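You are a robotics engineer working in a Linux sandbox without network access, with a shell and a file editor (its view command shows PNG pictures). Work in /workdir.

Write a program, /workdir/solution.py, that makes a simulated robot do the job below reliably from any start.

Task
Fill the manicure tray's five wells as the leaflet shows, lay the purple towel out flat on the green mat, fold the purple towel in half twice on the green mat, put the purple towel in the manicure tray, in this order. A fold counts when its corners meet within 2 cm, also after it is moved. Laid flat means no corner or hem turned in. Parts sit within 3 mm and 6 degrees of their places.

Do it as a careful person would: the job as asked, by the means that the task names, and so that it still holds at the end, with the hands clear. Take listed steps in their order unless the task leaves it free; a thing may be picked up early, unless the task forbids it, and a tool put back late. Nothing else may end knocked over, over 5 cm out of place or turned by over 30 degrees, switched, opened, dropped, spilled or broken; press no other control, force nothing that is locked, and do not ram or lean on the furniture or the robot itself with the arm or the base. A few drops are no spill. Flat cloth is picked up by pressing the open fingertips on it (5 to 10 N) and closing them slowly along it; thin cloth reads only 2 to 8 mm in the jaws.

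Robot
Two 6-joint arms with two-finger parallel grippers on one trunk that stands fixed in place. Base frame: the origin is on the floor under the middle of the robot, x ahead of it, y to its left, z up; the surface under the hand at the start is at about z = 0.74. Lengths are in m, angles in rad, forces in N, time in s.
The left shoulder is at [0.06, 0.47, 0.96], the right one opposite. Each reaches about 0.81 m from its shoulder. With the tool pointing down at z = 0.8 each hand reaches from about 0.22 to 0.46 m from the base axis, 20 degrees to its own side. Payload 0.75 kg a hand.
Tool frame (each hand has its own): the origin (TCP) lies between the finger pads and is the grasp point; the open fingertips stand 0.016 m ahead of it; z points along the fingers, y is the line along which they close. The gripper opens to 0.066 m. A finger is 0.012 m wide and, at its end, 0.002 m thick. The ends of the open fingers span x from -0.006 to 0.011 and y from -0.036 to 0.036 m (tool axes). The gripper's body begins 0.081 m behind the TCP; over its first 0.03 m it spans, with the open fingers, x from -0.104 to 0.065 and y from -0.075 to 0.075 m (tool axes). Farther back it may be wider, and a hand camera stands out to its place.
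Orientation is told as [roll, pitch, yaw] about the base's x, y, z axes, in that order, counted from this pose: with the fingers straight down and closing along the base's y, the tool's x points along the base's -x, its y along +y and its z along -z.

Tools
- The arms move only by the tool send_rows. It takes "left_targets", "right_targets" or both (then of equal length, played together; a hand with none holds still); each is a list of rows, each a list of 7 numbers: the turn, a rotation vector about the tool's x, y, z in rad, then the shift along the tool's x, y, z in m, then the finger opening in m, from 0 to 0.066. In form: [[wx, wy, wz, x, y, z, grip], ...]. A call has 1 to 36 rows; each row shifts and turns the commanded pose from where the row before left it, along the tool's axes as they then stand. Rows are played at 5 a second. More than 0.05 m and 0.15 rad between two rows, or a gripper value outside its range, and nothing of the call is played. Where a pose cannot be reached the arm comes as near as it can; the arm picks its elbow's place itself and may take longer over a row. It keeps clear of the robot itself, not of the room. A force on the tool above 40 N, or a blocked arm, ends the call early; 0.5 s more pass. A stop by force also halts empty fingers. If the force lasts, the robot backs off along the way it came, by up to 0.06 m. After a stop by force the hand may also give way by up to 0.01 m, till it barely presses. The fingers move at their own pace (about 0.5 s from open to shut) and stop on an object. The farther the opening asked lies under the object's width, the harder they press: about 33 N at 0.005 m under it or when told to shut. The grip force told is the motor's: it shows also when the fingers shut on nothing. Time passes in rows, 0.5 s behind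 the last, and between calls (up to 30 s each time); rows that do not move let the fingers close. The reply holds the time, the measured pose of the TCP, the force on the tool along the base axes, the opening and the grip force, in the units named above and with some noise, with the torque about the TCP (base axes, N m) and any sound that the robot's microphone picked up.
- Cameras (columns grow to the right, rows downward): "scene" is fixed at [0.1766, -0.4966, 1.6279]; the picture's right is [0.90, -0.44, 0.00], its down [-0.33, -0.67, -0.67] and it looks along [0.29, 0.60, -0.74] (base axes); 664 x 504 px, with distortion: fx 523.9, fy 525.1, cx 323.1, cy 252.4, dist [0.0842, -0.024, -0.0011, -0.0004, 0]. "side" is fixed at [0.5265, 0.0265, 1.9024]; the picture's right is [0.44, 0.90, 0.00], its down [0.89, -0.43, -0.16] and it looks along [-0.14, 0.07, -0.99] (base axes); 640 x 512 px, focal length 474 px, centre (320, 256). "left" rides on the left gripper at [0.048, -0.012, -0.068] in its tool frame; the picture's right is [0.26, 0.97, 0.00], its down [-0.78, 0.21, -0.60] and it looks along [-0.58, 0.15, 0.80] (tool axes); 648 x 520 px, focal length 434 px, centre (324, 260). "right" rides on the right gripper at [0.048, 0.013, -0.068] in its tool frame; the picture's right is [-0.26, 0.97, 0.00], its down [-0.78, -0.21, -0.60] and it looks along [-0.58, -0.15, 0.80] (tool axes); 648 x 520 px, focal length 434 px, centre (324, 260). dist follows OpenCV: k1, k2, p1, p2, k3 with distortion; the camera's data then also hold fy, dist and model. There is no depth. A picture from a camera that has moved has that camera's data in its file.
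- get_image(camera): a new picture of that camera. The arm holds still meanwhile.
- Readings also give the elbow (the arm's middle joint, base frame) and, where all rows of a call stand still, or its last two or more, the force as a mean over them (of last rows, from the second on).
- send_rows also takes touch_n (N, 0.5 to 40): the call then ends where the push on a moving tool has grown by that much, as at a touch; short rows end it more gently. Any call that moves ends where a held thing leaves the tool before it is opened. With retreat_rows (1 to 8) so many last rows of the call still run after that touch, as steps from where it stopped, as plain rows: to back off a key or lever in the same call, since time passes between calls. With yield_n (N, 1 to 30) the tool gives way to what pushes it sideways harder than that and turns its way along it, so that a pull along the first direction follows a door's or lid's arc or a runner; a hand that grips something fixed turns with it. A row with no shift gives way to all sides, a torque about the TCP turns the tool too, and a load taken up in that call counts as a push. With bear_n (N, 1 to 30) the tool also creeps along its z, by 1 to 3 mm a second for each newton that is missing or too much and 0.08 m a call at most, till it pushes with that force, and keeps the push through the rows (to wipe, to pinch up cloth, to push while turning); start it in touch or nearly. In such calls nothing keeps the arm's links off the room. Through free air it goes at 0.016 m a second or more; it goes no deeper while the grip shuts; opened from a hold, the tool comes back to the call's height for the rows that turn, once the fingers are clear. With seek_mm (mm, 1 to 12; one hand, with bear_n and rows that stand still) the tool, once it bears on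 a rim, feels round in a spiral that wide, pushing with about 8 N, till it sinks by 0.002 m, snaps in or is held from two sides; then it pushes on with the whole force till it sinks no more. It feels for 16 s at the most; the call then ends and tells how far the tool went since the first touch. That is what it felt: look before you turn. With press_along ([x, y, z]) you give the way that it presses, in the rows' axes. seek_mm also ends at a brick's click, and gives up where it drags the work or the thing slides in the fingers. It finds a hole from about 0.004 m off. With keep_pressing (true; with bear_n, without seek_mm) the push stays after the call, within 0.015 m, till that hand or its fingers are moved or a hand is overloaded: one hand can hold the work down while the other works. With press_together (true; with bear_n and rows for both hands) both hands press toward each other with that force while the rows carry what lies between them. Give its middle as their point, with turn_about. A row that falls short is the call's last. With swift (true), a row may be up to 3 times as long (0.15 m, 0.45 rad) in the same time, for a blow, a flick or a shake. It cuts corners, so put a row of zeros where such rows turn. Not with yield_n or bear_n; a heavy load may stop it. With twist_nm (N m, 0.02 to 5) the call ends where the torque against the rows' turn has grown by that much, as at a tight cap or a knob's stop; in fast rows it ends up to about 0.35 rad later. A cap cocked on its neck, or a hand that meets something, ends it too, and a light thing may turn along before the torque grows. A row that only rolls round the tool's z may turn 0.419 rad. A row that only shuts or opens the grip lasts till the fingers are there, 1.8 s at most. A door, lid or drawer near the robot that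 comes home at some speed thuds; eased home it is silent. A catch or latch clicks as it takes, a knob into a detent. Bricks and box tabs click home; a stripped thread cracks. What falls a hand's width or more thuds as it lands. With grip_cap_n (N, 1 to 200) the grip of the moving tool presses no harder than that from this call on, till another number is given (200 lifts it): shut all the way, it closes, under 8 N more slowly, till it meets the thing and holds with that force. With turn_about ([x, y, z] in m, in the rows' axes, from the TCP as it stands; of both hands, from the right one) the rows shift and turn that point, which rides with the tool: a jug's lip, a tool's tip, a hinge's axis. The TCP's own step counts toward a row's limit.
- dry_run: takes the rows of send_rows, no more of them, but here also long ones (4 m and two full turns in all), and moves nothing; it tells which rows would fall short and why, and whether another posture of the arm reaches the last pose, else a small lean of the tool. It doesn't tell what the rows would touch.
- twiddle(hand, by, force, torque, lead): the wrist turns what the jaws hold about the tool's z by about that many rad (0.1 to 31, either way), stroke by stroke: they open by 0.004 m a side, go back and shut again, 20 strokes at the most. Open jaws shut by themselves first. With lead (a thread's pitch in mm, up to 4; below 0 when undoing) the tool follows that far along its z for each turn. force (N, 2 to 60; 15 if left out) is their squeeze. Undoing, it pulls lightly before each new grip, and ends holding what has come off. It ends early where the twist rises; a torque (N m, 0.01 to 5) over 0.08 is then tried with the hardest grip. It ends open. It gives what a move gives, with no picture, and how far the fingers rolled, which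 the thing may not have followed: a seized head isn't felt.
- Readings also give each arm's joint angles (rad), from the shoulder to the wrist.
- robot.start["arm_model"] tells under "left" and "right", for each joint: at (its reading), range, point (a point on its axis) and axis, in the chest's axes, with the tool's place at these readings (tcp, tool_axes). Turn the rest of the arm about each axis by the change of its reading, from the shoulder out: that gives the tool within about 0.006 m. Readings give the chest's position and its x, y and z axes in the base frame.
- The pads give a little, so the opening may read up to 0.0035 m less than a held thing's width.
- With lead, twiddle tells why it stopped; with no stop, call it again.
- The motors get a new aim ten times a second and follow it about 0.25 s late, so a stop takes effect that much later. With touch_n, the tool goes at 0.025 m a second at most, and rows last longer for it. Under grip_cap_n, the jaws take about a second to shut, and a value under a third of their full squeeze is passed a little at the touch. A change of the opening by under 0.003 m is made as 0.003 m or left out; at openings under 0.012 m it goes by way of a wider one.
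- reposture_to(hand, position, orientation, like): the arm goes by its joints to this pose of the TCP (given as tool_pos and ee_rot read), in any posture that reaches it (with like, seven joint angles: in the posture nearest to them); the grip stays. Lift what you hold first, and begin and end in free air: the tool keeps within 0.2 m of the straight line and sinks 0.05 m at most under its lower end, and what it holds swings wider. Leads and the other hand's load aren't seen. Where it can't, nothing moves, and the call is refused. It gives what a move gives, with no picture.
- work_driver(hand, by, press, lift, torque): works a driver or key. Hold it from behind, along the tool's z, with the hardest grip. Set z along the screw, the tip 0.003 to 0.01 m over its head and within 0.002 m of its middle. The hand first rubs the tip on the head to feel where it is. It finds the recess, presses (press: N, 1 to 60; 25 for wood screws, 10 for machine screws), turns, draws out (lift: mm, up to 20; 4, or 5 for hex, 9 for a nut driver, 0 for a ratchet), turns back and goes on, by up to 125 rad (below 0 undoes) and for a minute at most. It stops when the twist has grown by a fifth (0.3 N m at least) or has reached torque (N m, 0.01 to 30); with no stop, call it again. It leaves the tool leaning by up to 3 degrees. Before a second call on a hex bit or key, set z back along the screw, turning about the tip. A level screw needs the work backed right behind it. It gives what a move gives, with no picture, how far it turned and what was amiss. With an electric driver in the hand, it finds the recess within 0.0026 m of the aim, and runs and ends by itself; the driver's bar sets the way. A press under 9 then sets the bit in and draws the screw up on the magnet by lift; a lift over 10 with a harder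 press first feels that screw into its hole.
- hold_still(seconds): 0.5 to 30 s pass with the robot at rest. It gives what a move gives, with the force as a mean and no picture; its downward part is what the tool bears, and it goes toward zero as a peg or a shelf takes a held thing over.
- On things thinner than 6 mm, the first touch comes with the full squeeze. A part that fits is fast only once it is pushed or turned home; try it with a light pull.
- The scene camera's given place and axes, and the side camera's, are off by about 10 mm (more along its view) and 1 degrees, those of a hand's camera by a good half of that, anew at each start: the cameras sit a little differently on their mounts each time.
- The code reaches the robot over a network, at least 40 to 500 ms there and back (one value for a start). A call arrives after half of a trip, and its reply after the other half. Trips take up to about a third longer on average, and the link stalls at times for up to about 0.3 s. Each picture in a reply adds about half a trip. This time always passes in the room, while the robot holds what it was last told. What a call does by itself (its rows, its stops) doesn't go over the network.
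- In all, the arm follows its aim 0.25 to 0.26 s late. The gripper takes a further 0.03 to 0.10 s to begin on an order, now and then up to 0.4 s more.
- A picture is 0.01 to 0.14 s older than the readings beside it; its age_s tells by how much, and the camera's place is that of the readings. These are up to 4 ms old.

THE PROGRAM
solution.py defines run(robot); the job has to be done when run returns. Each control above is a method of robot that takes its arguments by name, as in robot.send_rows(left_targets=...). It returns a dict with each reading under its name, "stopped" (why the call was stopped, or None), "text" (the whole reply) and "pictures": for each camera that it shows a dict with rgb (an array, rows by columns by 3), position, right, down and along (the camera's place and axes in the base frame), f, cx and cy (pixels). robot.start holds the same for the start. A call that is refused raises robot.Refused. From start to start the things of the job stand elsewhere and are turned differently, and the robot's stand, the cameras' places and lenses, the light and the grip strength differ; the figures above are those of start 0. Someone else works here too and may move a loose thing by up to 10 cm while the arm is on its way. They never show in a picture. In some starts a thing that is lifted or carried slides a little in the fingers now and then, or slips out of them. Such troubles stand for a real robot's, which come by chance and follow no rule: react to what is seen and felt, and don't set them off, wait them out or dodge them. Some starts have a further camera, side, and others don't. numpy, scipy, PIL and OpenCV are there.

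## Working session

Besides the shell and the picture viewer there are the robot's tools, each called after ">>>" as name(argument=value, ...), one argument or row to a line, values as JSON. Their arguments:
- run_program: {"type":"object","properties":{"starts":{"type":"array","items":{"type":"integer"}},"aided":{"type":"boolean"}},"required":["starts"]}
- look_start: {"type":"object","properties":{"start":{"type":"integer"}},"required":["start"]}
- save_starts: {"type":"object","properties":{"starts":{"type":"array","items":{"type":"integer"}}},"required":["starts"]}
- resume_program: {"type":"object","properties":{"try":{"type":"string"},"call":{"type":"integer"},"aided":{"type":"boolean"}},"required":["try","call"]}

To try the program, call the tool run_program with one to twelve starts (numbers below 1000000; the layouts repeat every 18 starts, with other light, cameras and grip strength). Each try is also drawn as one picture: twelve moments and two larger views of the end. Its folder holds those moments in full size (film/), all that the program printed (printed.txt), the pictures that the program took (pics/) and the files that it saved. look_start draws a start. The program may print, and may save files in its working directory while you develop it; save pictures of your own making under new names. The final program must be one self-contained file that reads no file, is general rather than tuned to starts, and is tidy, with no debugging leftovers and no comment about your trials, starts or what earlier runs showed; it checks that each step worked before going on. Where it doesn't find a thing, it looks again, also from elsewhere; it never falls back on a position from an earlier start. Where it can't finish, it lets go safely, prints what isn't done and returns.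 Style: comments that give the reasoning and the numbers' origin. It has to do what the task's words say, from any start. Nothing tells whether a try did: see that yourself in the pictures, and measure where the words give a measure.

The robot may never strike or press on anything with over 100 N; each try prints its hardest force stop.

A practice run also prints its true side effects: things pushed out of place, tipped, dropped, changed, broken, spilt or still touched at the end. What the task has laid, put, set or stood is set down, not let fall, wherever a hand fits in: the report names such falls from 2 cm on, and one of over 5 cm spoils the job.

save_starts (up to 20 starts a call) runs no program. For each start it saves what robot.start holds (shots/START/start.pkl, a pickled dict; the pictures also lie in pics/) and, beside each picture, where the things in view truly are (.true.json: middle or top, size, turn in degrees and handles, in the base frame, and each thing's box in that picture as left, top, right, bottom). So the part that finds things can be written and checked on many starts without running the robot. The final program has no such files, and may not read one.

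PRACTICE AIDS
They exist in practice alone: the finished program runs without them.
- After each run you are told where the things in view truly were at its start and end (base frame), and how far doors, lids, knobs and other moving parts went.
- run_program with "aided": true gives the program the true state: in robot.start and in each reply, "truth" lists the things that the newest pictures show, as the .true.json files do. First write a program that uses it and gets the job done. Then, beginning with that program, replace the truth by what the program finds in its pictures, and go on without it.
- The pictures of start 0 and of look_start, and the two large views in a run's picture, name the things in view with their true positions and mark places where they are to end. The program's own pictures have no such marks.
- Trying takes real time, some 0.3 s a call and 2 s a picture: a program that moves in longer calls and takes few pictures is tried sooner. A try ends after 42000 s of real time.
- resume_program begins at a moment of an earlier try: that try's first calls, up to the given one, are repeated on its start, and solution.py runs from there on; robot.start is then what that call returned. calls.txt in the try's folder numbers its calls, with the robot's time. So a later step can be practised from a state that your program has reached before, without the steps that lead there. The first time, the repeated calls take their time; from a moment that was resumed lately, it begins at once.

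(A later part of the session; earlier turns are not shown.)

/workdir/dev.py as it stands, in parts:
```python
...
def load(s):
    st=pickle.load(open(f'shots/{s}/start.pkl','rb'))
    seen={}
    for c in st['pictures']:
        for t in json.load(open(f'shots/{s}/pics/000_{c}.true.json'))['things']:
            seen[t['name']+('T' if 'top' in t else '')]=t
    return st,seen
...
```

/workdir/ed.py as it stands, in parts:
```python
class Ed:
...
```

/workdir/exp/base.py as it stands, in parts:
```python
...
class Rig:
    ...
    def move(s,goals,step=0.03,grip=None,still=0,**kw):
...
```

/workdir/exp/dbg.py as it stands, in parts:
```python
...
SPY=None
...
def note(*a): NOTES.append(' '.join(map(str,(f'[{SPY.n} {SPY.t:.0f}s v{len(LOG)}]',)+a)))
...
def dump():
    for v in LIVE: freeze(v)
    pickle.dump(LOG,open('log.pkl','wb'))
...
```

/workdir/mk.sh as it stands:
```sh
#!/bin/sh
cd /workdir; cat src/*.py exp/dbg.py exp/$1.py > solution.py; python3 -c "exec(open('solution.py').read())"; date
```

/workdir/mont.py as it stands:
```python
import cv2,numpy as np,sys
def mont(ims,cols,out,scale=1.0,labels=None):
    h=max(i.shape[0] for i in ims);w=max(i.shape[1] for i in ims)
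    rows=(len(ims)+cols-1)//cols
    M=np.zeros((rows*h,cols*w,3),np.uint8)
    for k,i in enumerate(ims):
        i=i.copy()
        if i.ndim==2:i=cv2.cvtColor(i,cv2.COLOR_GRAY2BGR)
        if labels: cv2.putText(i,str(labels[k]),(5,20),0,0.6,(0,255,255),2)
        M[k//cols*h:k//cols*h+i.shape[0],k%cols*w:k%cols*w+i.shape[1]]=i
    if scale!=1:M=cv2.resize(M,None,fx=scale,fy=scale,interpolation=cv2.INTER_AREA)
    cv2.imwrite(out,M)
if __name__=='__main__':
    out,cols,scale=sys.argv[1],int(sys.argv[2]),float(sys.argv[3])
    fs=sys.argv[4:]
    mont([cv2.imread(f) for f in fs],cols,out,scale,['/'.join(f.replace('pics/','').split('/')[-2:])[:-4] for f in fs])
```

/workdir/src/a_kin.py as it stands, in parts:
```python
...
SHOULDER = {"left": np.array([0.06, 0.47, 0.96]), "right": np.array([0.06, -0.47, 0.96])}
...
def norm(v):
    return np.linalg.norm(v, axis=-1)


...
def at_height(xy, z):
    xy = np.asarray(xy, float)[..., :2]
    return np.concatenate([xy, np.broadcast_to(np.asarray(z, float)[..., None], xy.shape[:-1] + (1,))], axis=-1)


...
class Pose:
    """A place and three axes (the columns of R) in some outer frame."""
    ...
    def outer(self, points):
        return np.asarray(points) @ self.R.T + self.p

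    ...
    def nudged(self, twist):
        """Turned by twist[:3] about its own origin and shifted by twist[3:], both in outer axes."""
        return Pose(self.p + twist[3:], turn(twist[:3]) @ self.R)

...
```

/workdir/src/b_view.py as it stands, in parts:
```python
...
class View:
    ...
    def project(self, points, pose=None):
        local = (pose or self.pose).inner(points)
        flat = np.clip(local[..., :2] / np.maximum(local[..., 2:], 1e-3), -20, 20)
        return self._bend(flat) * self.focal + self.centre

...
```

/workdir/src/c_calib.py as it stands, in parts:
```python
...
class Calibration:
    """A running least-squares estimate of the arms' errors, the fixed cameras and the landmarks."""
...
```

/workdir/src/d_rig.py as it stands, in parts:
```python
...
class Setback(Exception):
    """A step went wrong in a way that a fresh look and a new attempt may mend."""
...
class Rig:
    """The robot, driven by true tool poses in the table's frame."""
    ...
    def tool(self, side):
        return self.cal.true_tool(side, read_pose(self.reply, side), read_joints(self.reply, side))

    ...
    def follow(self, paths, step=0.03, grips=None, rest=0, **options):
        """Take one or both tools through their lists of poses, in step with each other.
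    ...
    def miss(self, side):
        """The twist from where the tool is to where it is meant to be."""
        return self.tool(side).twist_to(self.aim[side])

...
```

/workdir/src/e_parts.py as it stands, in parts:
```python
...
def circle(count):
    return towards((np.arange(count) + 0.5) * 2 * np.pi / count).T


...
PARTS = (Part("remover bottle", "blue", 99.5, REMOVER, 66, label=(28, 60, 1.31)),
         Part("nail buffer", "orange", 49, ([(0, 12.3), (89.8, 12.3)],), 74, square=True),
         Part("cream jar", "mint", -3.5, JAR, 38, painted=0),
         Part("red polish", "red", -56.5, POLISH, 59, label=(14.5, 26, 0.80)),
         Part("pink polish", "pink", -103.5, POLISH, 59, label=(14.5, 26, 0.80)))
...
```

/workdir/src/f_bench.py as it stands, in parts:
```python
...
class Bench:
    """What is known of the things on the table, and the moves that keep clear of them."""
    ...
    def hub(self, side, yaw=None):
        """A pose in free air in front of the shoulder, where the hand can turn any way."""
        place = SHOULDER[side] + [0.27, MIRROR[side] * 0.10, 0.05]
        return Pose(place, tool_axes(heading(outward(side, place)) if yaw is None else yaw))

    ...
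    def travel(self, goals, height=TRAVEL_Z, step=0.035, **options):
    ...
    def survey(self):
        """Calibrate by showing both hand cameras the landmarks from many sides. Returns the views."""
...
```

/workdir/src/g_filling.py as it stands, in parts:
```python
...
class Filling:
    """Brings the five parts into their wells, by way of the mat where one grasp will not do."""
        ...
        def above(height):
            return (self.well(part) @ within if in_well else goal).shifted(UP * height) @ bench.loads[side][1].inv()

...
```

```bash
cd /workdir && cat ed.py && python3 - <<'E'
from ed import Ed
with Ed('e_parts.py') as r:
    r('''self.middle[2] + np.linspace(-0.42, 0.42, 12) * (high - low))
''','''self.middle[2] + np.linspace(-0.42, 0.42, 12) * (high - low))
        # From straight above, the paint shows only in a ring round the cap.
        self.swatches = np.vstack([self.within, at_height(circle(6) * 0.88 * radius, high)])
''')
    r('''view.project(pose.outer(part.within))).any()]''','''view.project(pose.outer(part.swatches))).any()]''')
    r('''for view in views], pose.outer(part.within), 1)''','''for view in views], pose.outer(part.swatches), 1)''')
    r('np.sort(share)[-2:].mean()','np.sort(share)[-3:].mean()')
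with Ed('g_filling.py') as r:
    r('''            rig.move(side, above(brim - 0.008), 0.004)
            if rig.miss(side)[5] < -0.005:
                raise Setback("it came down on the brim of its well")
        # The joints are soft: a command 4 mm too deep sets the part down with a few newtons.
        rig.move(side, above(-0.004), 0.004, rest=1)
''','''            self.ease_down(side, above(brim - 0.009), 0.004)
        # The joints are soft: a command 4 mm too deep sets the part down with a few newtons.
        self.ease_down(side, above(-0.004), 0.008 if in_well else np.inf)
''')
    r('''    def release(self, side, pose):''','''    def ease_down(self, side, tool, slack):
        """Sink to a pose. Where the hand stays more than `slack` above it, the part hangs on its
        well's chamfer, and is worked in by small circles and twists."""
        self.rig.move(side, tool, 0.004, rest=1)
        for radius in (0.002, 0.0035, 0.005):
            if self.rig.miss(side)[5] > -slack:
                break
            ring = [tool.nudged(radius * np.array([0, 0, 20 * x * y, x, y, 0])) for x, y in circle(12)]
            self.rig.follow({side: ring + [tool]}, 0.002, rest=1)

    def release(self, side, pose):''')
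E
cat exp/e1.py exp/e2.py exp/base.py | head -100; ls runs/002_start0 runs/003_start1 runs/004_start0
```

```text
class Ed:
    def __init__(s,f): s.f='/workdir/src/'+f; s.s=open(s.f).read()
    def __enter__(s): return s
    def __exit__(s,t,*a):
        if t is None: open(s.f,'w').write(s.s)
    def __call__(s,a,b):
        assert s.s.count(a)==1,(s.s.count(a),a)
        s.s=s.s.replace(a,b)
    def between(s,a,b,new):
        assert s.s.count(a)==1,(s.s.count(a),a)
        i=s.s.index(a);j=s.s.index(b,i+1) if b else len(s.s);s.s=s.s[:i]+new+s.s[j:]
def run(robot):
    g=Rig(robot); T=T_of(robot.start['truth']); rng=np.random.default_rng(1)
    mat=np.array(T['green matT']['top']); tray=np.array(T['manicure tray']['centre'])
    for w in (0.066,0.045,0.025,0.012,0.066):
        g.move(dict(g.cmd),grip=w,still=2); g.pic('left','fing');g.pic('right','fing')
    def sample(k):
        for _ in range(10000):
            sg=1 if k=='left' else -1
            tgt=mat+[rng.choice([-.18,.18]),sg*.23,0]
            if k=='left' and rng.random()<.7: tgt=tray+np.r_[rng.uniform(-.08,.08,2),0]
            yaw=rng.uniform(-2.2,2.2); lean=rng.choice([0,rng.uniform(0,.6)]); 
            R=tool_axes(yaw,lean,heading(tgt-SHOULDER[k]))
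            d=R@unit([-.35,0.1*sg,1]); h=rng.uniform(.13,.3)
            p=tgt+d*h/d[2]
            P=Pose(p,R)
            if reachable(k,P) and p[0]<mat[0]+.1+(.1 if abs(p[1]-mat[1])>.36 else 0) and p[0]>.27 and (p[1]-mat[1])*sg>.16 and p[1]<tray[1]+.1 and p[1]>-.4 and p[2]>.88 and abs(joints_for(k,P)[5])<2.6: return P,yaw
    yaws={k:0 for k in SHOULDER}
    for i in range(26):
        G={k:sample(k) for k in SHOULDER}
        mid={}
        for k in SHOULDER:
            p=(g.cmd[k].p+G[k][0].p)/2; p[2]=max(p[2],.95)
            for lean in np.arange(0,1,.1):
                mid[k]=Pose(p,tool_axes((yaws[k]+G[k][1])/2,lean,heading(p-SHOULDER[k])))
                if reachable(k,mid[k]):break
            yaws[k]=G[k][1]
        g.move(mid); g.move({k:G[k][0] for k in G},still=1)
        for k in SHOULDER:
            g.pic(k,'cal')
    g.pic('scene');g.pic('side')
    g.save()
import time
def cam_pose(k,eye,target,up):
    M=Pose({'left':[.048,-.0135,-.0687],'right':[.0481,.0126,-.0674]}[k],turn({'left':[-.5447,-.4191,1.263],'right':[-.4489,-.583,1.7596]}[k]))
    z=unit(np.subtract(target,eye));x=unit(np.cross(up,z));C=Pose(eye,np.c_[x,np.cross(z,x),z])
    return C@M.inv()
def run(robot):
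    g=Rig(robot); T=T_of(robot.start['truth']); np.set_printoptions(precision=1,suppress=True)
    def st(tag,k='right'):
        print(tag,'t',g.r['t'],'real',round(time.time()-t0),'p',g.read(k).p*1000,'lag',(g.read(k).p-g.cmd[k].p)*1000,'F',g.r[k+'_contact_force'],'w',g.r[k+'_width'],g.r[k+'_finger_force'])
    t0=time.time()
    L=Pose([.36,.17,.97],tool_axes(-np.pi/2,.85,-np.pi/2)); print(reachable('left',L))
    for yaw in (0,np.pi/2,-np.pi/2+.3):
        g.move({'left':L,'right':Pose([.38,-.1,.93],tool_axes(yaw))} if yaw>=0 else {'right':Pose([.38,-.1,.93],tool_axes(0))},still=1)
        if yaw<0: g.move({'right':Pose([.38,-.1,.93],tool_axes(yaw))},still=1)
        g.pic('left','grip')
    c=np.array(T['purple towel']['own_corners'][3]); p=c+[.01,-.025,0]
    az=heading(p-SHOULDER['right']); R=tool_axes(az,.35,az); P=Pose([p[0],p[1],.743],R).ahead(-TIP); print(reachable('right',P))
    g.move({'left':Pose([.36,.3,1.0],L.R)})
    g.move({'right':P.shifted(UP*.15)},grip=.04); g.move({'right':P.shifted(UP*.04)});st('above');g.pic('right')
    for h in (.03,.02,.015,.01,.005,0,-.005,-.01,-.015):
        g.move({'right':P.shifted(UP*h)});st(h)
    g.pic('right')
    for w in (.03,.02,.01,0): g.move({'right':g.cmd['right']},grip=w);st('close')
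    g.pic('right')
    g.move({'right':P.shifted(UP*.1)},step=.02);st('lift');g.pic('right');g.pic('scene');print(T_of(g.truth)['purple towel'])
    Q=Pose([.45,-.03,1.3],tool_axes(az,1.0,az));print(reachable('right',Q))
    g.move({'right':Q},step=.03,still=5);st('up');g.pic('right');g.pic('left');g.pic('scene');print(T_of(g.truth)['purple towel'])
    g.move({'left':Pose([.33,.42,1.05],L.R)});g.pic('left')
    g.move({'right':Pose([.45,.12,1.22],tool_axes(1,1.2,1))},step=.03,still=3);st('over');g.pic('left');g.pic('scene')
    g.move({'right':Pose([.47,-.05,.95],tool_axes(1,.6,1))},step=.03);st('down')
    g.move({'right':Pose([.55,-.3,.8],tool_axes(1,.2,1))},step=.03);st('down');g.pic('left');g.pic('scene');g.pic('side');print(T_of(g.truth)['purple towel'])
    g.move({'right':g.cmd['right']},grip=OPEN,still=2);g.move({'right':Pose([.45,-.25,1.0],tool_axes(1,0,1))});g.pic('right');g.pic('side');print(T_of(g.truth)['purple towel']);st('end')
    g.save()
import pickle
class Rig:
    def __init__(s,robot):
        s.robot=robot; s.r=robot.start; s.log=[]
        s.cmd={k:s.read(k) for k in SHOULDER}; s.grip={k:OPEN for k in SHOULDER}
    def q(s,k): return np.delete(s.r[k+'_joint angles'],2)
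    def read(s,k): return Pose(s.r[k+'_tool_pos'],Rotation.from_euler('xyz',s.r[k+'_ee_rot']).as_matrix()@DOWN_POSE)
    def move(s,goals,step=0.03,grip=None,still=0,**kw):
        n=1
        for k,g in goals.items():
            n=max(n,int(np.ceil(norm(g.p-s.cmd[k].p)/step)),int(np.ceil(norm(turn_of(s.cmd[k].R.T@g.R))/0.13)))
        rows={}
        for k,g in goals.items():
            if grip is not None: s.grip[k]=grip
            a=s.cmd[k];prev=a;L=[]
            for i in range(1,n+1):
                b=a.blend(g,i/n); d=prev.inv()@b; prev=b
                L.append([*turn_of(d.R).tolist(),*d.p.tolist(),s.grip[k]])
            L+= [[0,0,0,0,0,0,s.grip[k]]]*still
            rows[k+'_targets']=L; s.cmd[k]=g
        for i in range(0,n+still,36):
            s.r=s.robot.send_rows(**{k:v[i:i+36] for k,v in rows.items()},**kw)
            if s.r['stopped']:
                print('STOP',s.r['stopped'])
                for k in goals: s.cmd[k]=s.read(k)
                break
        ex=[k for k in s.r if k not in s.robot.start and 'allow' not in k and 'mean' not in k]
        if ex: print({k:s.r[k] for k in ex})
    def pic(s,c,tag=''):
        r=s.robot.get_image(camera=c); p=r['pictures'][c]
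        s.truth=r.get('truth')
        s.log.append(dict(cam=c,tag=tag,pic=p,r={k:v for k,v in s.r.items() if k!='pictures'},cmd={k:(v.p,v.R) for k,v in s.cmd.items()},truth=r.get('truth')))
        return p
    def save(s): pickle.dump(s.log,open('log.pkl','wb'))
def T_of(truth): return {t['name']+('T' if 'top' in t else ''):t for t in truth}
runs/002_start0:
calls.txt
film
film.png
pics
printed.txt
solution.py

runs/003_start1:
calls.txt
film
film.png
log.pkl
pics
printed.txt
solution.py

runs/004_start0:
calls.txt
film
film.png
log.pkl
pics
printed.txt
solution.py
```

```bash
cd /workdir && grep -a own_corners runs/004_start0/printed.txt | cut -c1-900; ls runs/004_start0/pics | grep png | tr '\n' ' '; rm -f v/m.png; python3 mont.py v/m.png 4 0.62 $(ls runs/004_start0/pics/*.png | tail -16)
```

```text
{'name': 'purple towel', 'centre': [0.523, -0.164, 0.766], 'corners': [[0.412, -0.085, 0.767], [0.511, -0.268, 0.756], [0.602, -0.267, 0.743], [0.593, -0.052, 0.779]], 'top_z': 0.833, 'own_corners': [[0.412, -0.085, 0.767], [0.471, -0.21, 0.743], [0.602, -0.267, 0.743], [0.551, -0.044, 0.82]], 'lies_open': 0.29}
{'name': 'purple towel', 'centre': [0.468, -0.034, 1.021], 'corners': [[0.41, -0.073, 0.999], [0.475, -0.115, 0.805], [0.541, -0.02, 0.857], [0.411, 0.046, 0.912]], 'top_z': 1.274, 'own_corners': [[0.41, -0.073, 0.999], [0.481, -0.112, 0.794], [0.411, 0.046, 0.912], [0.474, -0.021, 1.261]], 'lies_open': 0.13}
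{'name': 'purple towel', 'centre': [0.495, -0.132, 0.753], 'corners': [[0.483, -0.342, 0.764], [0.509, -0.351, 0.781], [0.609, 0.026, 0.762], [0.447, 0.016, 0.752]], 'top_z': 0.789, 'own_corners': [[0.417, -0.18, 0.743], [0.523, -0.046, 0.746], [0.45, 0.016, 0.764], [0.524, -0.325, 0.774]], 'lies_open': 0.45}
{'name': 'purple towel', 'centre': [0.494, -0.133, 0.751], 'corners': [[0.464, -0.327, 0.746], [0.499, -0.365, 0.754], [0.609, 0.026, 0.762], [0.447, 0.016, 0.751]], 'top_z': 0.783, 'own_corners': [[0.417, -0.179, 0.743], [0.523, -0.046, 0.746], [0.45, 0.016, 0.763], [0.494, -0.361, 0.781]], 'lies_open': 0.46}
000_left.png 000_right.png 000_scene.png 000_side.png 002_left.png 005_left.png 009_left.png 014_right.png 025_right.png 031_right.png 033_right.png 034_scene.png 036_right.png 037_left.png 038_scene.png 040_left.png 042_left.png 043_scene.png 047_left.png 048_scene.png 049_side.png 052_right.png 053_side.png 
```

View /workdir/v/m.png

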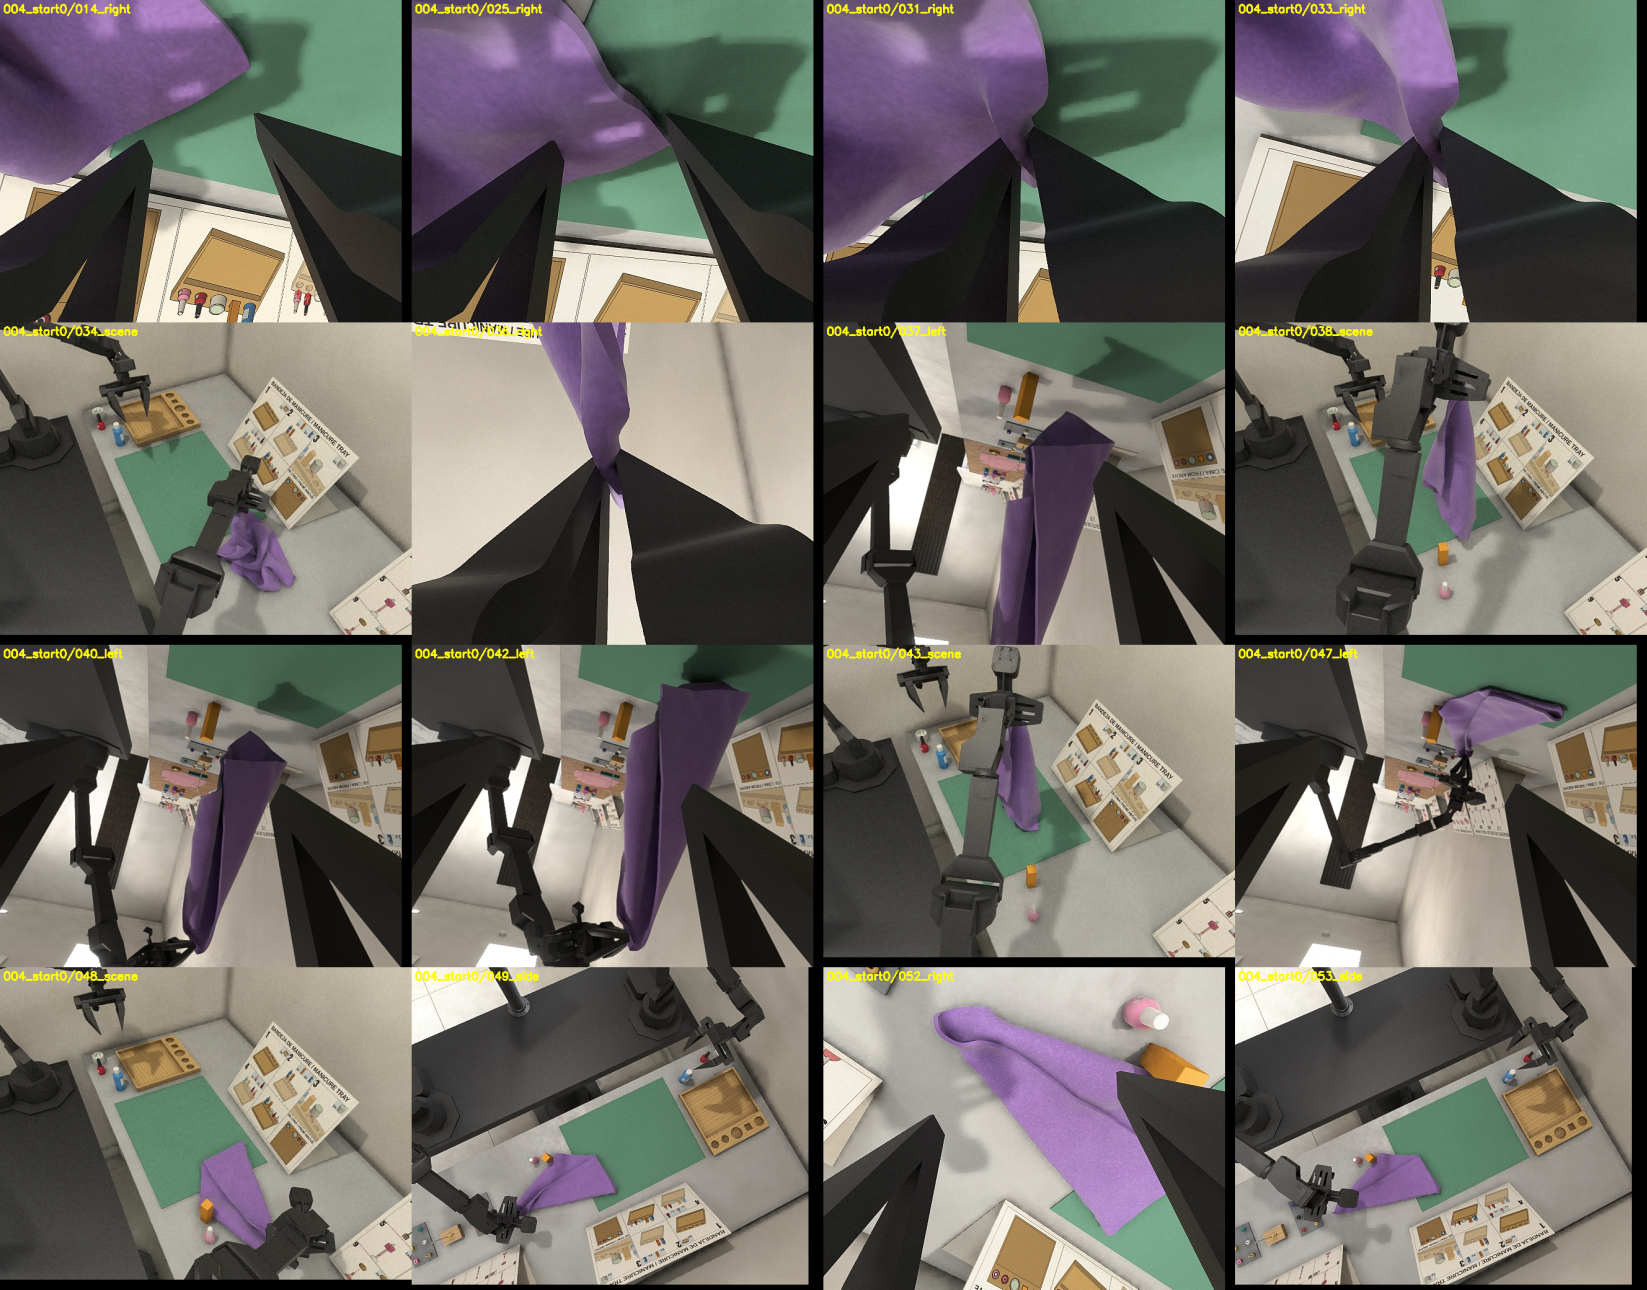

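```bash
cd /workdir && cat >> exp/dbg.py <<'E'
import os,glob
def _enc(o):
    if isinstance(o,Pose): return ('P',o.p,o.R)
    if isinstance(o,Part): return ('Q',PARTS.index(o))
    if isinstance(o,dict): return ('D',[(_enc(k),_enc(v)) for k,v in o.items()])
    return ('V',o)
def _dec(o):
    return Pose(o[1],o[2]) if o[0]=='P' else PARTS[o[1]] if o[0]=='Q' else {_dec(k):_dec(v) for k,v in o[1]} if o[0]=='D' else o[1]
def ckpt(b,tag,**extra):
    g=b.rig
    d=dict(tag=tag,t=SPY.t,q=np.r_[g.reply['left_joint angles'],g.reply['right_joint angles']],cal=_enc(vars(g.cal)),places=_enc(b.places),extra=_enc(extra),truth=dict(TRUTH),reply={k:v for k,v in g.reply.items() if k!='pictures'},
           rig=_enc({k:v for k,v in vars(g).items() if k not in('robot','reply','cal')}))
    pickle.dump(d,open(f'ckpt_{SPY.n}.pkl','wb'));note('CKPT',tag)
def restore(robot):
    s=robot.start;best=None
    C=[pickle.load(open(f,'rb')) for f in glob.glob('/workdir/runs/*/ckpt_*.pkl')] if not EMB else pickle.loads(__import__('base64').b64decode(EMB))
    q=np.r_[s['left_joint angles'],s['right_joint angles']] if 'left_joint angles' in s else None
    d=min(C,key=lambda d:abs(d['t']-s['t'])*.01+(0 if q is None else norm(d['q']-q)))
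    note('restored',d['tag'],d['t'],s['t'],None if q is None else norm(d['q']-q))
    g=Rig.__new__(Rig);vars(g).update(_dec(d['rig']));g.robot=robot;g.reply=d['reply'];g.cal=Calibration.__new__(Calibration);vars(g.cal).update(_dec(d['cal']))
    b=Bench(g);b.places=_dec(d['places']);TRUTH.update({**d['truth'],**TRUTH})
    return b,d['tag'],_dec(d['extra'])
EMB=None
E
cat > exp/e4.py <<'E'
@spied
def run(robot):
    note(os.getcwd(),os.path.exists('/workdir/runs'),os.cpu_count())
    rig=Rig(robot);b=Bench(rig);vs=b.survey()
    Filling(b).run(vs)
    b.travel({k:b.hub(k) for k in SHOULDER})
    ckpt(b,'filled')
E
./mk.sh e4; df -h /workdir | tail -1; du -sh runs
```

```text
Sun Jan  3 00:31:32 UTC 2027
/dev/vda        252G  2.8G   79G   4% /
1.2G	runs
```

>>> run_program(
  starts=[0,1,3,4,5,8,9,10,12,13,15,16],
  aided=true,
)

```text
start 0: the program ran to its end; ended at 782 s after 337 calls; force stops 0; side effects: none; picture: runs/008_start0/film.png
truly, at the start (base frame, m): manicure tray middle [0.509, 0.556, 0.751], turned 1.0 degrees; red polish bottle middle [0.284, 0.594, 0.775], turned -90.0 degrees; remover bottle middle [0.324, 0.476, 0.789], turned 83.0 degrees; cuticle cream jar middle [0.293, 0.659, 0.76], turned -99.0 degrees; pink polish bottle middle [0.36, -0.203, 0.775], turned -47.0 degrees; nail buffer block middle [0.399, -0.117, 0.785], turned -106.0 degrees; purple towel middle [0.526, -0.167, 0.762], its own corners [[0.409, -0.086, 0.764], [0.471, -0.21, 0.743], [0.602, -0.267, 0.743], [0.54, -0.022, 0.747]], 29% lying open; green mat top [0.461, 0.17, 0.743], turned 90.0 degrees; manicure tray top [0.478, 0.555, 0.746], turned 91.0 degrees
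truly, at the end (base frame, m): manicure tray middle [0.508, 0.555, 0.751], turned 2.0 degrees; red polish bottle middle [0.613, 0.502, 0.783], turned -83.0 degrees; remover bottle middle [0.609, 0.658, 0.797], turned -88.0 degrees; cuticle cream jar middle [0.612, 0.556, 0.768], turned -139.0 degrees; pink polish bottle middle [0.615, 0.456, 0.783], turned -91.0 degrees; nail buffer block middle [0.61, 0.608, 0.793], turned 91.0 degrees; purple towel middle [0.526, -0.167, 0.762], its own corners [[0.408, -0.088, 0.763], [0.471, -0.21, 0.743], [0.602, -0.267, 0.743], [0.54, -0.022, 0.747]], 29% lying open; green mat top [0.461, 0.17, 0.743], turned 90.0 degrees; manicure tray top [0.477, 0.554, 0.746], turned 92.0 degrees; white round bead middle [0.456, -0.44, 0.753], turned -90.0 degrees; purple round bead middle [0.406, -0.49, 0.753], turned -90.0 degrees; black round bead middle [0.456, -0.49, 0.753], turned -90.0 degrees; gold flat bead middle [0.506, -0.44, 0.75], turned -90.0 degrees; red round bead middle [0.506, -0.49, 0.753], turned -90.0 degrees; charm pin middle [0.476, -0.59, 0.813], turned -90.0 degrees; teal round bead middle [0.406, -0.69, 0.753], turned -90.0 degrees
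[337 782s v111] end real 2505

start 1: the program ran to its end; ended at 640 s after 278 calls; force stops 0; side effects: none; picture: runs/008_start1/film.png
truly, at the start (base frame, m): manicure tray middle [0.589, 0.523, 0.751], turned -87.0 degrees; red polish bottle middle [0.311, 0.205, 0.775], turned -32.0 degrees; remover bottle middle [0.377, 0.581, 0.789], turned -172.0 degrees; cuticle cream jar middle [0.407, 0.426, 0.76], turned -20.0 degrees; pink polish bottle middle [0.452, -0.17, 0.775], turned -108.0 degrees; nail buffer block middle [0.334, -0.275, 0.785], turned -67.0 degrees; purple towel middle [0.592, -0.272, 0.762], its own corners [[0.57, -0.169, 0.743], [0.538, -0.306, 0.743], [0.638, -0.395, 0.743], [0.665, -0.133, 0.743]], 29% lying open; green mat top [0.511, 0.12, 0.743], turned 90.0 degrees; manicure tray top [0.587, 0.555, 0.746], turned 3.0 degrees
truly, at the end (base frame, m): manicure tray middle [0.59, 0.523, 0.751], turned -87.0 degrees; red polish bottle middle [0.541, 0.417, 0.783], turned -178.0 degrees; remover bottle middle [0.697, 0.426, 0.797], turned -178.0 degrees; cuticle cream jar middle [0.594, 0.42, 0.768], turned -31.0 degrees; pink polish bottle middle [0.494, 0.414, 0.783], turned -178.0 degrees; nail buffer block middle [0.647, 0.422, 0.793], turned -87.0 degrees; purple towel middle [0.592, -0.272, 0.762], its own corners [[0.57, -0.169, 0.743], [0.538, -0.306, 0.743], [0.638, -0.395, 0.743], [0.665, -0.133, 0.743]], 29% lying open; green mat top [0.511, 0.12, 0.743], turned 90.0 degrees; manicure tray top [0.589, 0.554, 0.746], turned 3.0 degrees; white round bead middle [0.506, -0.49, 0.753], turned -90.0 degrees; purple round bead middle [0.456, -0.54, 0.753], turned -90.0 degrees; black round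 bead middle [0.506, -0.54, 0.753], turned -90.0 degrees; gold flat bead middle [0.556, -0.49, 0.75], turned -90.0 degrees; red round bead middle [0.556, -0.54, 0.753], turned -90.0 degrees
[278 640s v98] end real 2237

start 3: the simulator could not run this start; take another

start 4: the simulator could not run this start; take another

start 5: the simulator could not run this start; take another

start 8: the program ran to its end; ended at 855 s after 358 calls; force stops 0; side effects: none; picture: runs/008_start8/film.png
truly, at the start (base frame, m): manicure tray middle [0.641, 0.512, 0.751], turned 1.0 degrees; red polish bottle middle [0.309, 0.426, 0.775], turned -141.0 degrees; remover bottle middle [0.4, 0.485, 0.789], turned 57.0 degrees; cuticle cream jar middle [0.356, 0.607, 0.76], turned -96.0 degrees; pink polish bottle middle [0.438, -0.35, 0.775], turned -33.0 degrees; nail buffer block middle [0.412, -0.275, 0.785], turned 165.0 degrees; purple towel middle [0.606, -0.237, 0.762], its own corners [[0.493, -0.161, 0.743], [0.558, -0.281, 0.743], [0.679, -0.343, 0.743], [0.673, -0.09, 0.748]], 29% lying open; green mat top [0.511, 0.12, 0.743], turned 90.0 degrees; manicure tray top [0.61, 0.511, 0.746], turned 91.0 degrees
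truly, at the end (base frame, m): manicure tray middle [0.638, 0.511, 0.751], turned 1.0 degrees; red polish bottle middle [0.743, 0.457, 0.783], turned -88.0 degrees; remover bottle middle [0.738, 0.614, 0.797], turned -82.0 degrees; cuticle cream jar middle [0.742, 0.511, 0.768], turned 131.0 degrees; pink polish bottle middle [0.743, 0.41, 0.783], turned -86.0 degrees; nail buffer block middle [0.74, 0.564, 0.793], turned 91.0 degrees; purple towel middle [0.606, -0.237, 0.762], its own corners [[0.493, -0.161, 0.743], [0.558, -0.281, 0.743], [0.679, -0.343, 0.743], [0.673, -0.09, 0.748]], 29% lying open; green mat top [0.511, 0.12, 0.743], turned 90.0 degrees; manicure tray top [0.607, 0.51, 0.746], turned 91.0 degrees; purple round bead middle [0.456, -0.54, 0.753], turned -90.0 degrees; white round bead middle [0.506, -0.49, 0.753], turned -90.0 degrees; black round bead middle [0.506, -0.54, 0.753], turned -90.0 degrees; gold flat bead middle [0.556, -0.49, 0.75], turned -90.0 degrees; red round bead middle [0.556, -0.54, 0.753], turned -90.0 degrees; charm pin middle [0.526, -0.64, 0.813], turned -90.0 degrees
[358 855s v116] end real 2652

start 9: the simulator could not run this start; take another

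start 10: the simulator could not run this start; take another

start 12: the program ran to its end; ended at 987 s after 417 calls; force stops 0; side effects: none; picture: runs/008_start12/film.png
truly, at the start (base frame, m): manicure tray middle [0.646, 0.513, 0.751], turned 93.0 degrees; red polish bottle middle [0.311, 0.182, 0.775], turned 43.0 degrees; remover bottle middle [0.306, 0.31, 0.789], turned -173.0 degrees; cuticle cream jar middle [0.45, 0.61, 0.76], turned -67.0 degrees; pink polish bottle middle [0.422, -0.258, 0.775], turned -134.0 degrees; nail buffer block middle [0.37, -0.233, 0.785], turned 5.0 degrees; purple towel middle [0.585, -0.277, 0.766], its own corners [[0.511, -0.2, 0.743], [0.57, -0.327, 0.743], [0.682, -0.361, 0.743], [0.551, -0.203, 0.773]], 20% lying open; green mat top [0.511, 0.12, 0.743], turned 90.0 degrees; manicure tray top [0.648, 0.482, 0.746], turned -177.0 degrees
truly, at the end (base frame, m): manicure tray middle [0.647, 0.514, 0.751], turned 93.0 degrees; red polish bottle middle [0.698, 0.62, 0.783], turned 3.0 degrees; remover bottle middle [0.542, 0.611, 0.797], turned 0.0 degrees; cuticle cream jar middle [0.646, 0.617, 0.768], turned -139.0 degrees; pink polish bottle middle [0.745, 0.623, 0.783], turned 1.0 degrees; nail buffer block middle [0.592, 0.614, 0.793], turned -177.0 degrees; purple towel middle [0.585, -0.277, 0.766], its own corners [[0.511, -0.2, 0.743], [0.57, -0.327, 0.743], [0.682, -0.361, 0.743], [0.551, -0.203, 0.773]], 20% lying open; green mat top [0.511, 0.12, 0.743], turned 90.0 degrees; manicure tray top [0.649, 0.483, 0.746], turned -177.0 degrees; purple round bead middle [0.456, -0.54, 0.753], turned -90.0 degrees; black round bead middle [0.506, -0.54, 0.753], turned -90.0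 degrees; gold flat bead middle [0.556, -0.49, 0.75], turned -90.0 degrees
[417 987s v130] end real 2832

start 13: the simulator could not run this start; take another

start 15: the program did not end by itself; ended at 80 s after 40 calls; force stops 0; side effects: none; picture: runs/008_start15/film.png
truly, at the start (base frame, m): manicure tray middle [0.522, 0.473, 0.751], turned 172.0 degrees; red polish bottle middle [0.322, 0.372, 0.775], turned -60.0 degrees; remover bottle middle [0.292, 0.452, 0.789], turned -9.0 degrees; cuticle cream jar middle [0.322, 0.545, 0.76], turned -109.0 degrees; pink polish bottle middle [0.326, -0.284, 0.775], turned 171.0 degrees; nail buffer block middle [0.392, -0.31, 0.785], turned -172.0 degrees; purple towel middle [0.491, -0.273, 0.761], its own corners [[0.459, -0.168, 0.743], [0.411, -0.281, 0.743], [0.554, -0.377, 0.743], [0.524, -0.225, 0.775]], 28% lying open; green mat top [0.461, 0.07, 0.743], turned 90.0 degrees; manicure tray top [0.553, 0.469, 0.746], turned -98.0 degrees
truly, at the end (base frame, m): manicure tray middle [0.522, 0.473, 0.751], turned 172.0 degrees; red polish bottle middle [0.322, 0.372, 0.775], turned -60.0 degrees; remover bottle middle [0.292, 0.452, 0.789], turned -9.0 degrees; cuticle cream jar middle [0.322, 0.545, 0.76], turned -109.0 degrees; pink polish bottle middle [0.326, -0.284, 0.775], turned 171.0 degrees; nail buffer block middle [0.392, -0.31, 0.785], turned -172.0 degrees; purple towel middle [0.491, -0.273, 0.761], its own corners [[0.459, -0.168, 0.743], [0.411, -0.281, 0.743], [0.554, -0.377, 0.743], [0.524, -0.225, 0.775]], 28% lying open; green mat top [0.461, 0.07, 0.743], turned 90.0 degrees; manicure tray top [0.553, 0.469, 0.746], turned -98.0 degrees

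start 16: the program ran to its end; ended at 744 s after 313 calls; force stops 0; side effects: none; picture: runs/008_start16/film.png
truly, at the start (base frame, m): manicure tray middle [0.585, 0.473, 0.751], turned -15.0 degrees; red polish bottle middle [0.379, 0.5, 0.775], turned -113.0 degrees; remover bottle middle [0.307, 0.198, 0.789], turned 140.0 degrees; cuticle cream jar middle [0.366, 0.579, 0.76], turned -63.0 degrees; pink polish bottle middle [0.342, -0.302, 0.775], turned 91.0 degrees; nail buffer block middle [0.433, -0.309, 0.785], turned -53.0 degrees; purple towel middle [0.59, -0.288, 0.762], its own corners [[0.543, -0.188, 0.743], [0.554, -0.319, 0.742], [0.666, -0.39, 0.743], [0.61, -0.231, 0.778]], 26% lying open; green mat top [0.511, 0.07, 0.743], turned 90.0 degrees; manicure tray top [0.555, 0.481, 0.746], turned 75.0 degrees
truly, at the end (base frame, m): manicure tray middle [0.579, 0.476, 0.751], turned -15.0 degrees; red polish bottle middle [0.664, 0.394, 0.783], turned -106.0 degrees; remover bottle middle [0.705, 0.545, 0.797], turned -103.0 degrees; cuticle cream jar middle [0.678, 0.446, 0.768], turned -141.0 degrees; pink polish bottle middle [0.652, 0.349, 0.783], turned -106.0 degrees; nail buffer block middle [0.692, 0.496, 0.793], turned -104.0 degrees; purple towel middle [0.59, -0.288, 0.762], its own corners [[0.543, -0.188, 0.743], [0.554, -0.319, 0.742], [0.666, -0.39, 0.743], [0.61, -0.231, 0.778]], 26% lying open; green mat top [0.511, 0.07, 0.743], turned 90.0 degrees; manicure tray top [0.549, 0.484, 0.746], turned 75.0 degrees; white round bead middle [0.506, -0.54, 0.753], turned -90.0 degrees; purple round bead middle [0.456, -0.59, 0.753], turned -90.0 degrees; black round bead middle [0.506, -0.59,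 0.753], turned -90.0 degrees; gold flat bead middle [0.556, -0.54, 0.75], turned -90.0 degrees; red round bead middle [0.556, -0.59, 0.753], turned -90.0 degrees
[313 744s v109] end real 2351
```

```bash
cd /workdir; free -m; dmesg 2>/dev/null | tail -5; ls runs; head -1 runs/008_start0/notes.txt; cat runs/008_start15/printed.txt | tail -5; grep -H "##\|!!\|sweep" runs/008_*/notes.txt | cut -c1-170; ps aux --sort=-rss | head -5 | cut -c1-200
```

```text
               total        used        free      shared  buff/cache   available
Mem:            3984         355        3651          13         201        3629
Swap:              0           0           0
002_start0
003_start1
003_start2
003_start4
003_start6
004_start0
005_start15
005_start3
005_start9
006_start0
006_start3
006_start9
007_start0
007_start3
007_start9
008_start0
008_start1
008_start10
008_start12
008_start13
008_start15
008_start16
008_start3
008_start4
008_start5
008_start8
008_start9
[0 0s v0] /workdir/runs/008_start0 True 2
runs/008_start0/notes.txt:[48 77s v31] !! send_rows stopped in row 3 (left hand): the held thing left the tool; the commanded pose is now the measured one {'stopped in ro
runs/008_start0/notes.txt:[48 77s v31] ## remover bottle: the move was stopped: stopped in row 3 (left hand): the held thing left the tool; the commanded pose is now the 
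runs/008_start0/notes.txt:[74 177s v37] ## remover bottle: it did not go down into its well
runs/008_start0/notes.txt:[242 610s v85] ## red polish: it did not go down into its well
runs/008_start12/notes.txt:[132 401s v54] ## nail buffer: it did not go down into its well
runs/008_start12/notes.txt:[158 458s v60] ## nail buffer: it did not go down into its well
runs/008_start12/notes.txt:[184 515s v66] ## nail buffer: it did not go down into its well
runs/008_start12/notes.txt:[210 571s v72] ## nail buffer: it did not go down into its well
runs/008_start12/notes.txt:[215 584s v72] !! send_rows None {'left hand out of reach, approached as far as the arm can': 'row 8 (row 8: the arm is stretched; short by 0.0
runs/008_start12/notes.txt:[236 633s v78] ## nail buffer: it did not go down into its well
runs/008_start8/notes.txt:[67 176s v36] ## remover bottle: it did not go down into its well
runs/008_start8/notes.txt:[93 333s v42] ## remover bottle: it did not go down into its well
runs/008_start8/notes.txt:[119 392s v48] ## remover bottle: it did not go down into its well
USER       PID %CPU %MEM    VSZ   RSS TTY      STAT START   TIME COMMAND
root         1  0.8  0.3  65684 13504 ?        S<Ll Jan02   1:01 /process_api --firecracker-init --addr 0.0.0.0:2024 --max-ws-buffer-size 32768 --block-local-connections --log-vsock-port 5002 --contro
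agent    13461  0.0  0.1   7112  4240 ?        R    01:26   0:00 ps aux --sort=-rss
agent    13463  0.0  0.0   7696  3400 ?        S    01:26   0:00 cut -c1-200
```

```bash
cd /workdir && rm -rf runs/008_start{3,4,5,9,10,13,15} runs/005* runs/006*; f(){ awk -v a=$2 -v b=$3 '{n=substr($1,2)+0; if(n>=a&&n<=b)print}' runs/008_start$1/notes.txt | cut -c1-175 | sed 's/  */ /g'; echo; }; f 8 48 93; f 8 128 145; f 12 112 132; f 0 40 74; f 0 225 242
```

```text
[51 98s v32] reg True tray err [1.6 1.6] 0.4 [0.641, 0.512, 0.751]
[51 98s v32] hold [0.88] w 33.9 [-40.7 -0.6 51. ] miss [-0.8 0.6 -0.7 -0.2 1.5 -0.7] err [-0.4 1.7 -0.7] yaw 0 tilt 0/0
[55 139s v34] reg True tray err [1.7 1.8] 0.4 [0.641, 0.512, 0.751]
[55 139s v34] hold [0.87] w 33.9 [-41.9 -1. 51.2] miss [-0. 6.4 -0.2 0. 0. 0.1] err [-0.3 1.7 -0.5] yaw 0 tilt 0/0
[56 142s v34] miss [ 1.7 -5.6 -3.5 2.2 0.1 3. ]
[57 143s v34] miss [ 1.7 -8.7 -3.1 0.9 -0.2 2.3]
[58 145s v34] miss [ 0.6 8.5 4.3 -1.8 0.4 -5. ]
[59 148s v34] miss [ 1.6 13.3 5.2 -2.2 -0.7 -4.6]
[60 153s v34] miss [-1.9 15.4 6.5 -3.2 -2.8 -4.5]
[61 159s v34] miss [ 3.4 17.3 3.9 -3.8 -1.1 -4.4]
[62 161s v34] miss [ -2.6 32.4 0.9 -5.8 -2.1 -15.1]
[63 165s v34] miss [ -6. 34.4 6. -6.2 -2. -15. ]
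[64 170s v34] miss [ -8.9 35.3 2.3 -6.7 -2.3 -14.6]
[65 176s v34] miss [-13.3 35.8 12.5 -8.1 -2.5 -14.1]
[67 176s v36] reg True tray err [1.8 1.9] 0.4 [0.641, 0.512, 0.751]
[67 176s v36] hold [0.93] w 33.6 [-39.2 -0.2 50.5] miss [-13.3 35.8 12.4 -8.1 -2.5 -14.1] err [ 0.5 2. -0.6] yaw -3 tilt 3/3
[67 176s v36] ## remover bottle: it did not go down into its well
[70 182s v36] plan left lean -0.82 [743.1 613. 748. ]
[77 247s v38] reg True tray err [1.8 1.8] 0.3 [0.641, 0.512, 0.751]
[77 247s v38] hold [0.93] w 33.6 [-38.9 -0.3 50.9] miss [ 7.4 4.3 3.9 -1.4 2.8 -2.4] err [-0.1 1. -0.1] yaw -3 tilt 1/1
[81 251s v40] reg True tray err [1.9 1.9] 0.3 [0.641, 0.512, 0.751]
[81 251s v40] hold [0.88] w 33.6 [-38.8 -0.1 51.3] miss [ 0.4 -11.6 -4.9 2.7 -1. 3.2] err [ 0. 1.5 -1. ] yaw -3 tilt 1/1
[82 253s v40] miss [ 2.8 -10.2 0.2 1.2 0.1 1.7]
[83 254s v40] miss [-3.7 9.6 5. -2.2 -0. -4. ]
[84 256s v40] miss [-0.9 11.8 -4.7 -2. -0.6 -5.6]
[85 260s v40] miss [-0.2 16.6 1.8 -3.7 -0.9 -5.7]
[86 265s v40] miss [ 2. 20.5 -3.3 -5.1 0.3 -5.7]
[87 271s v40] miss [-0.7 23.8 -2.9 -5.5 -1.8 -4.8]
[88 273s v40] miss [ -7.9 36.3 -2.5 -6.2 -1.6 -15.5]
[89 280s v40] miss [ -7.3 35.5 1.7 -7.1 -2. -15.6]
[90 297s v40] miss [ -8.4 40.4 -4.2 -8.5 -1.9 -15.3]
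[91 333s v40] miss [-12.4 42.2 2.1 -9. -2.2 -14.8]
[93 333s v42] reg True tray err [2. 1.9] 0.3 [0.641, 0.512, 0.751]
[93 333s v42] hold [0.91] w 33.6 [-38.2 0.1 49.6] miss [-12.4 42.2 2.1 -9. -2.2 -14.8] err [-0.3 2. -0.7] yaw -5 tilt 2/2
[93 333s v42] ## remover bottle: it did not go down into its well

[129 411s v50] reg True tray err [1.3 1.6] -0.6 [0.641, 0.512, 0.751]
[129 411s v50] hold [0.88] w 33.6 [-35.6 0.2 49.6] miss [ 4.4 -6.8 -1.9 0.3 2. 0.5] err [-0.2 1.6 -0.9] yaw -5 tilt 0/1
[133 415s v52] reg True tray err [1.1 1.5] -0.6 [0.641, 0.512, 0.751]
[133 415s v52] hold [0.87] w 33.6 [-37.1 0.2 49.8] miss [-4.1 6.9 4. -0.1 0.1 0.7] err [-0.8 1.2 -0.3] yaw -4 tilt 0/1
[134 417s v52] miss [ 6. -5.6 8. 1.4 1.1 2.3]
[135 418s v52] miss [-2.3 -8.8 -7.4 2.3 -2.4 1.7]
[136 420s v52] miss [-0.8 2.8 -6.2 -0.7 -0.9 -4. ]
[137 423s v52] miss [ 0.3 4.6 2.2 -1.7 -1. 0.9]
[138 425s v52] miss [-0.9 5.2 0. -1.8 -1.2 -2.6]
[140 425s v54] reg True tray err [0.8 1.8] 0.4 [0.641, 0.512, 0.751]
[140 425s v54] hold [0.97] w 33.6 [-38.6 -0.2 46.4] miss [-0.8 5.1 0. -2.3 -1.5 -3. ] err [ 0.1 1.9 -0.2] yaw -5 tilt 4/3
[140 425s v54] release miss [-0.8 5.1 0. -2.3 -1.5 -3. ] tray [641.3 511.1 24.7]

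[116 316s v50] reg True tray err [1.1 1.8] 0.2 [0.646, 0.513, 0.751]
[116 316s v50] hold [0.98] w 24.1 [16. -0.6 71.8] miss [-3.8 3.6 -1.4 -0.3 0. -0.9] err [-0.4 0.8 -0.1] yaw -1 tilt 2/1
[120 319s v52] reg True tray err [1. 1.8] 0.2 [0.646, 0.513, 0.751]
[120 319s v52] hold [0.99] w 24.1 [16. -0.1 71. ] miss [-0.3 -4. 5.6 0.3 1. 0.1] err [-0.4 0.3 -0.4] yaw -1 tilt 0/1
[121 322s v52] miss [ 1.1 5.1 -0.7 -1.4 -0.3 -1.3]
[122 323s v52] miss [ 0.7 7.2 -0.1 -2. -1.1 -2.5]
[123 324s v52] miss [-4.6 11.9 -3.8 -2. -1.7 -6.4]
[124 328s v52] miss [-2.6 11.9 -5.3 -3.2 -2. -6.3]
[125 332s v52] miss [-4.8 15.9 -3.8 -4. -2.1 -5.9]
[126 341s v52] miss [-4.5 10. 1.5 -4.8 -1.2 -5.9]
[127 357s v52] miss [ -7.1 23.7 -2.4 -7. -1.9 -16.6]
[128 390s v52] miss [ -9.6 32.7 -1.1 -7.6 -2.2 -16.3]
[129 395s v52] miss [ -7.4 28.9 2.5 -9.2 -2.2 -15.2]
[130 401s v52] miss [ -7.8 35.9 2. -8.5 -1. -13.6]
[132 401s v54] reg True tray err [1. 1.9] 0.2 [0.646, 0.513, 0.751]
[132 401s v54] hold [1.0] w 24.1 [15.1 -0.5 67.2] miss [ -7.8 35.9 2. -8.6 -1.1 -13.6] err [-0.1 1.1 -0.7] yaw -1 tilt 2/1
[132 401s v54] ## nail buffer: it did not go down into its well

[41 69s v30] expect [0.99] miss [ 9.8 6.2 -1.2 -1.4 1.5 -2.7]
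[46 73s v31] expect [1.0] miss [-2.4 0.4 4.6 -1.4 0.2 -0.9]
[48 77s v31] !! send_rows stopped in row 3 (left hand): the held thing left the tool; the commanded pose is now the measured one {'stopped in row 3 (left hand)': 'the held thi
[48 77s v31] ## remover bottle: the move was stopped: stopped in row 3 (left hand): the held thing left the tool; the commanded pose is now the measured one
[52 80s v31] plan left lean -0.2 [612.2 655.5 748. ]
[58 96s v33] reg True tray err [1.1 1.3] 0.3 [0.509, 0.556, 0.751]
[58 96s v33] hold [0.64] w 19.9 [-27.9 -0. 87. ] miss [-4.3 5.1 -2.8 -0.4 -5. -1.2] err [-0.7 0.7 6.5] yaw 2 tilt 12/6
[62 110s v35] reg True tray err [0.7 1.2] -0.4 [0.508, 0.556, 0.751]
[62 110s v35] hold [0.76] w 19.7 [-24.6 -0.5 91.1] miss [ 2.9 -17.4 -7.3 1.9 0. 5.9] err [-0.5 0.2 2.9] yaw 2 tilt 3/5
[63 143s v35] miss [-5. -5.2 7.8 1.1 3.5 2.2]
[64 144s v35] miss [-6.4 18.5 -1.9 0.1 -2.1 -7. ]
[65 146s v35] miss [-1.8 10.4 -5.6 -1. -1.3 -9.6]
[66 149s v35] miss [-2.1 11.8 0.8 -2.3 -0. -9.8]
[67 154s v35] miss [ -3. 14.4 -0.5 -3.6 -0.1 -10. ]
[68 160s v35] miss [ -1.4 16.7 11.6 -4.2 4. -10.2]
[69 162s v35] miss [ -4.6 25.2 8.9 -5.3 1.7 -20.7]
[70 165s v35] miss [-11.7 32.7 12.2 -6.9 1.5 -20.3]
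[71 170s v35] miss [-10.9 34.4 6.9 -6.5 1. -20.1]
[72 177s v35] miss [-14.4 32.1 10.5 -6.8 0.5 -19.6]
[74 177s v37] reg True tray err [0.8 1.3] -0.3 [0.508, 0.556, 0.751]
[74 177s v37] hold [0.95] w 19.7 [-26.5 0.1 91.8] miss [-14.5 32. 10.6 -6.8 0.3 -19.6] err [0.9 1.7 1. ] yaw -1 tilt 2/2
[74 177s v37] ## remover bottle: it did not go down into its well

[226 571s v81] reg True tray err [0.6 0.9] -0.3 [0.508, 0.556, 0.751]
[226 571s v81] hold [0.92] w 14.0 [12.5 0.8 55.7] miss [-3.1 -6.5 0.9 1.7 0.6 3.2] err [-0.6 1.1 0.4] yaw -0 tilt 1/1
[230 574s v83] reg True tray err [0.5 0.9] -0.3 [0.508, 0.556, 0.751]
[230 574s v83] hold [0.91] w 14.0 [13. 0.4 55.8] miss [-1. 0.6 -0.7 1.2 -0.7 1. ] err [-0.1 0.7 0.7] yaw -0 tilt 0/1
[231 577s v83] miss [-1.4 -7. -1.4 1.2 -0.6 -0.4]
[232 578s v83] miss [ 2.1 -6.2 -2. -0. 0.4 -0.4]
[233 579s v83] miss [ 0.4 20.3 -0.5 -4.6 0.3 -7. ]
[234 583s v83] miss [ 1.9 22.6 6.9 -5. 0.4 -6.8]
[235 587s v83] miss [ 2.3 20.8 1.9 -5.6 0.1 -6.3]
[236 594s v83] miss [ 1.7 23.5 10.9 -6. 0.1 -5.8]
[237 595s v83] miss [ 1.2 36.9 7.8 -7.9 -0.1 -16.5]
[238 598s v83] miss [ -1.3 42.6 4.8 -8.2 0. -16.2]
[239 603s v83] miss [ 1. 37.9 7.8 -9.3 0.1 -15.5]
[240 610s v83] miss [ -0.1 41.8 8.9 -10.7 0.2 -14.3]
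[242 610s v85] reg True tray err [0.3 1.2] -0.3 [0.508, 0.556, 0.751]
[242 610s v85] hold [0.84] w 14.3 [14.6 0.8 52.2] miss [ -0.1 41.8 8.9 -10.8 0.2 -14.3] err [-0.1 1.2 -0.5] yaw -6 tilt 0/0
[242 610s v85] ## red polish: it did not go down into its well
```

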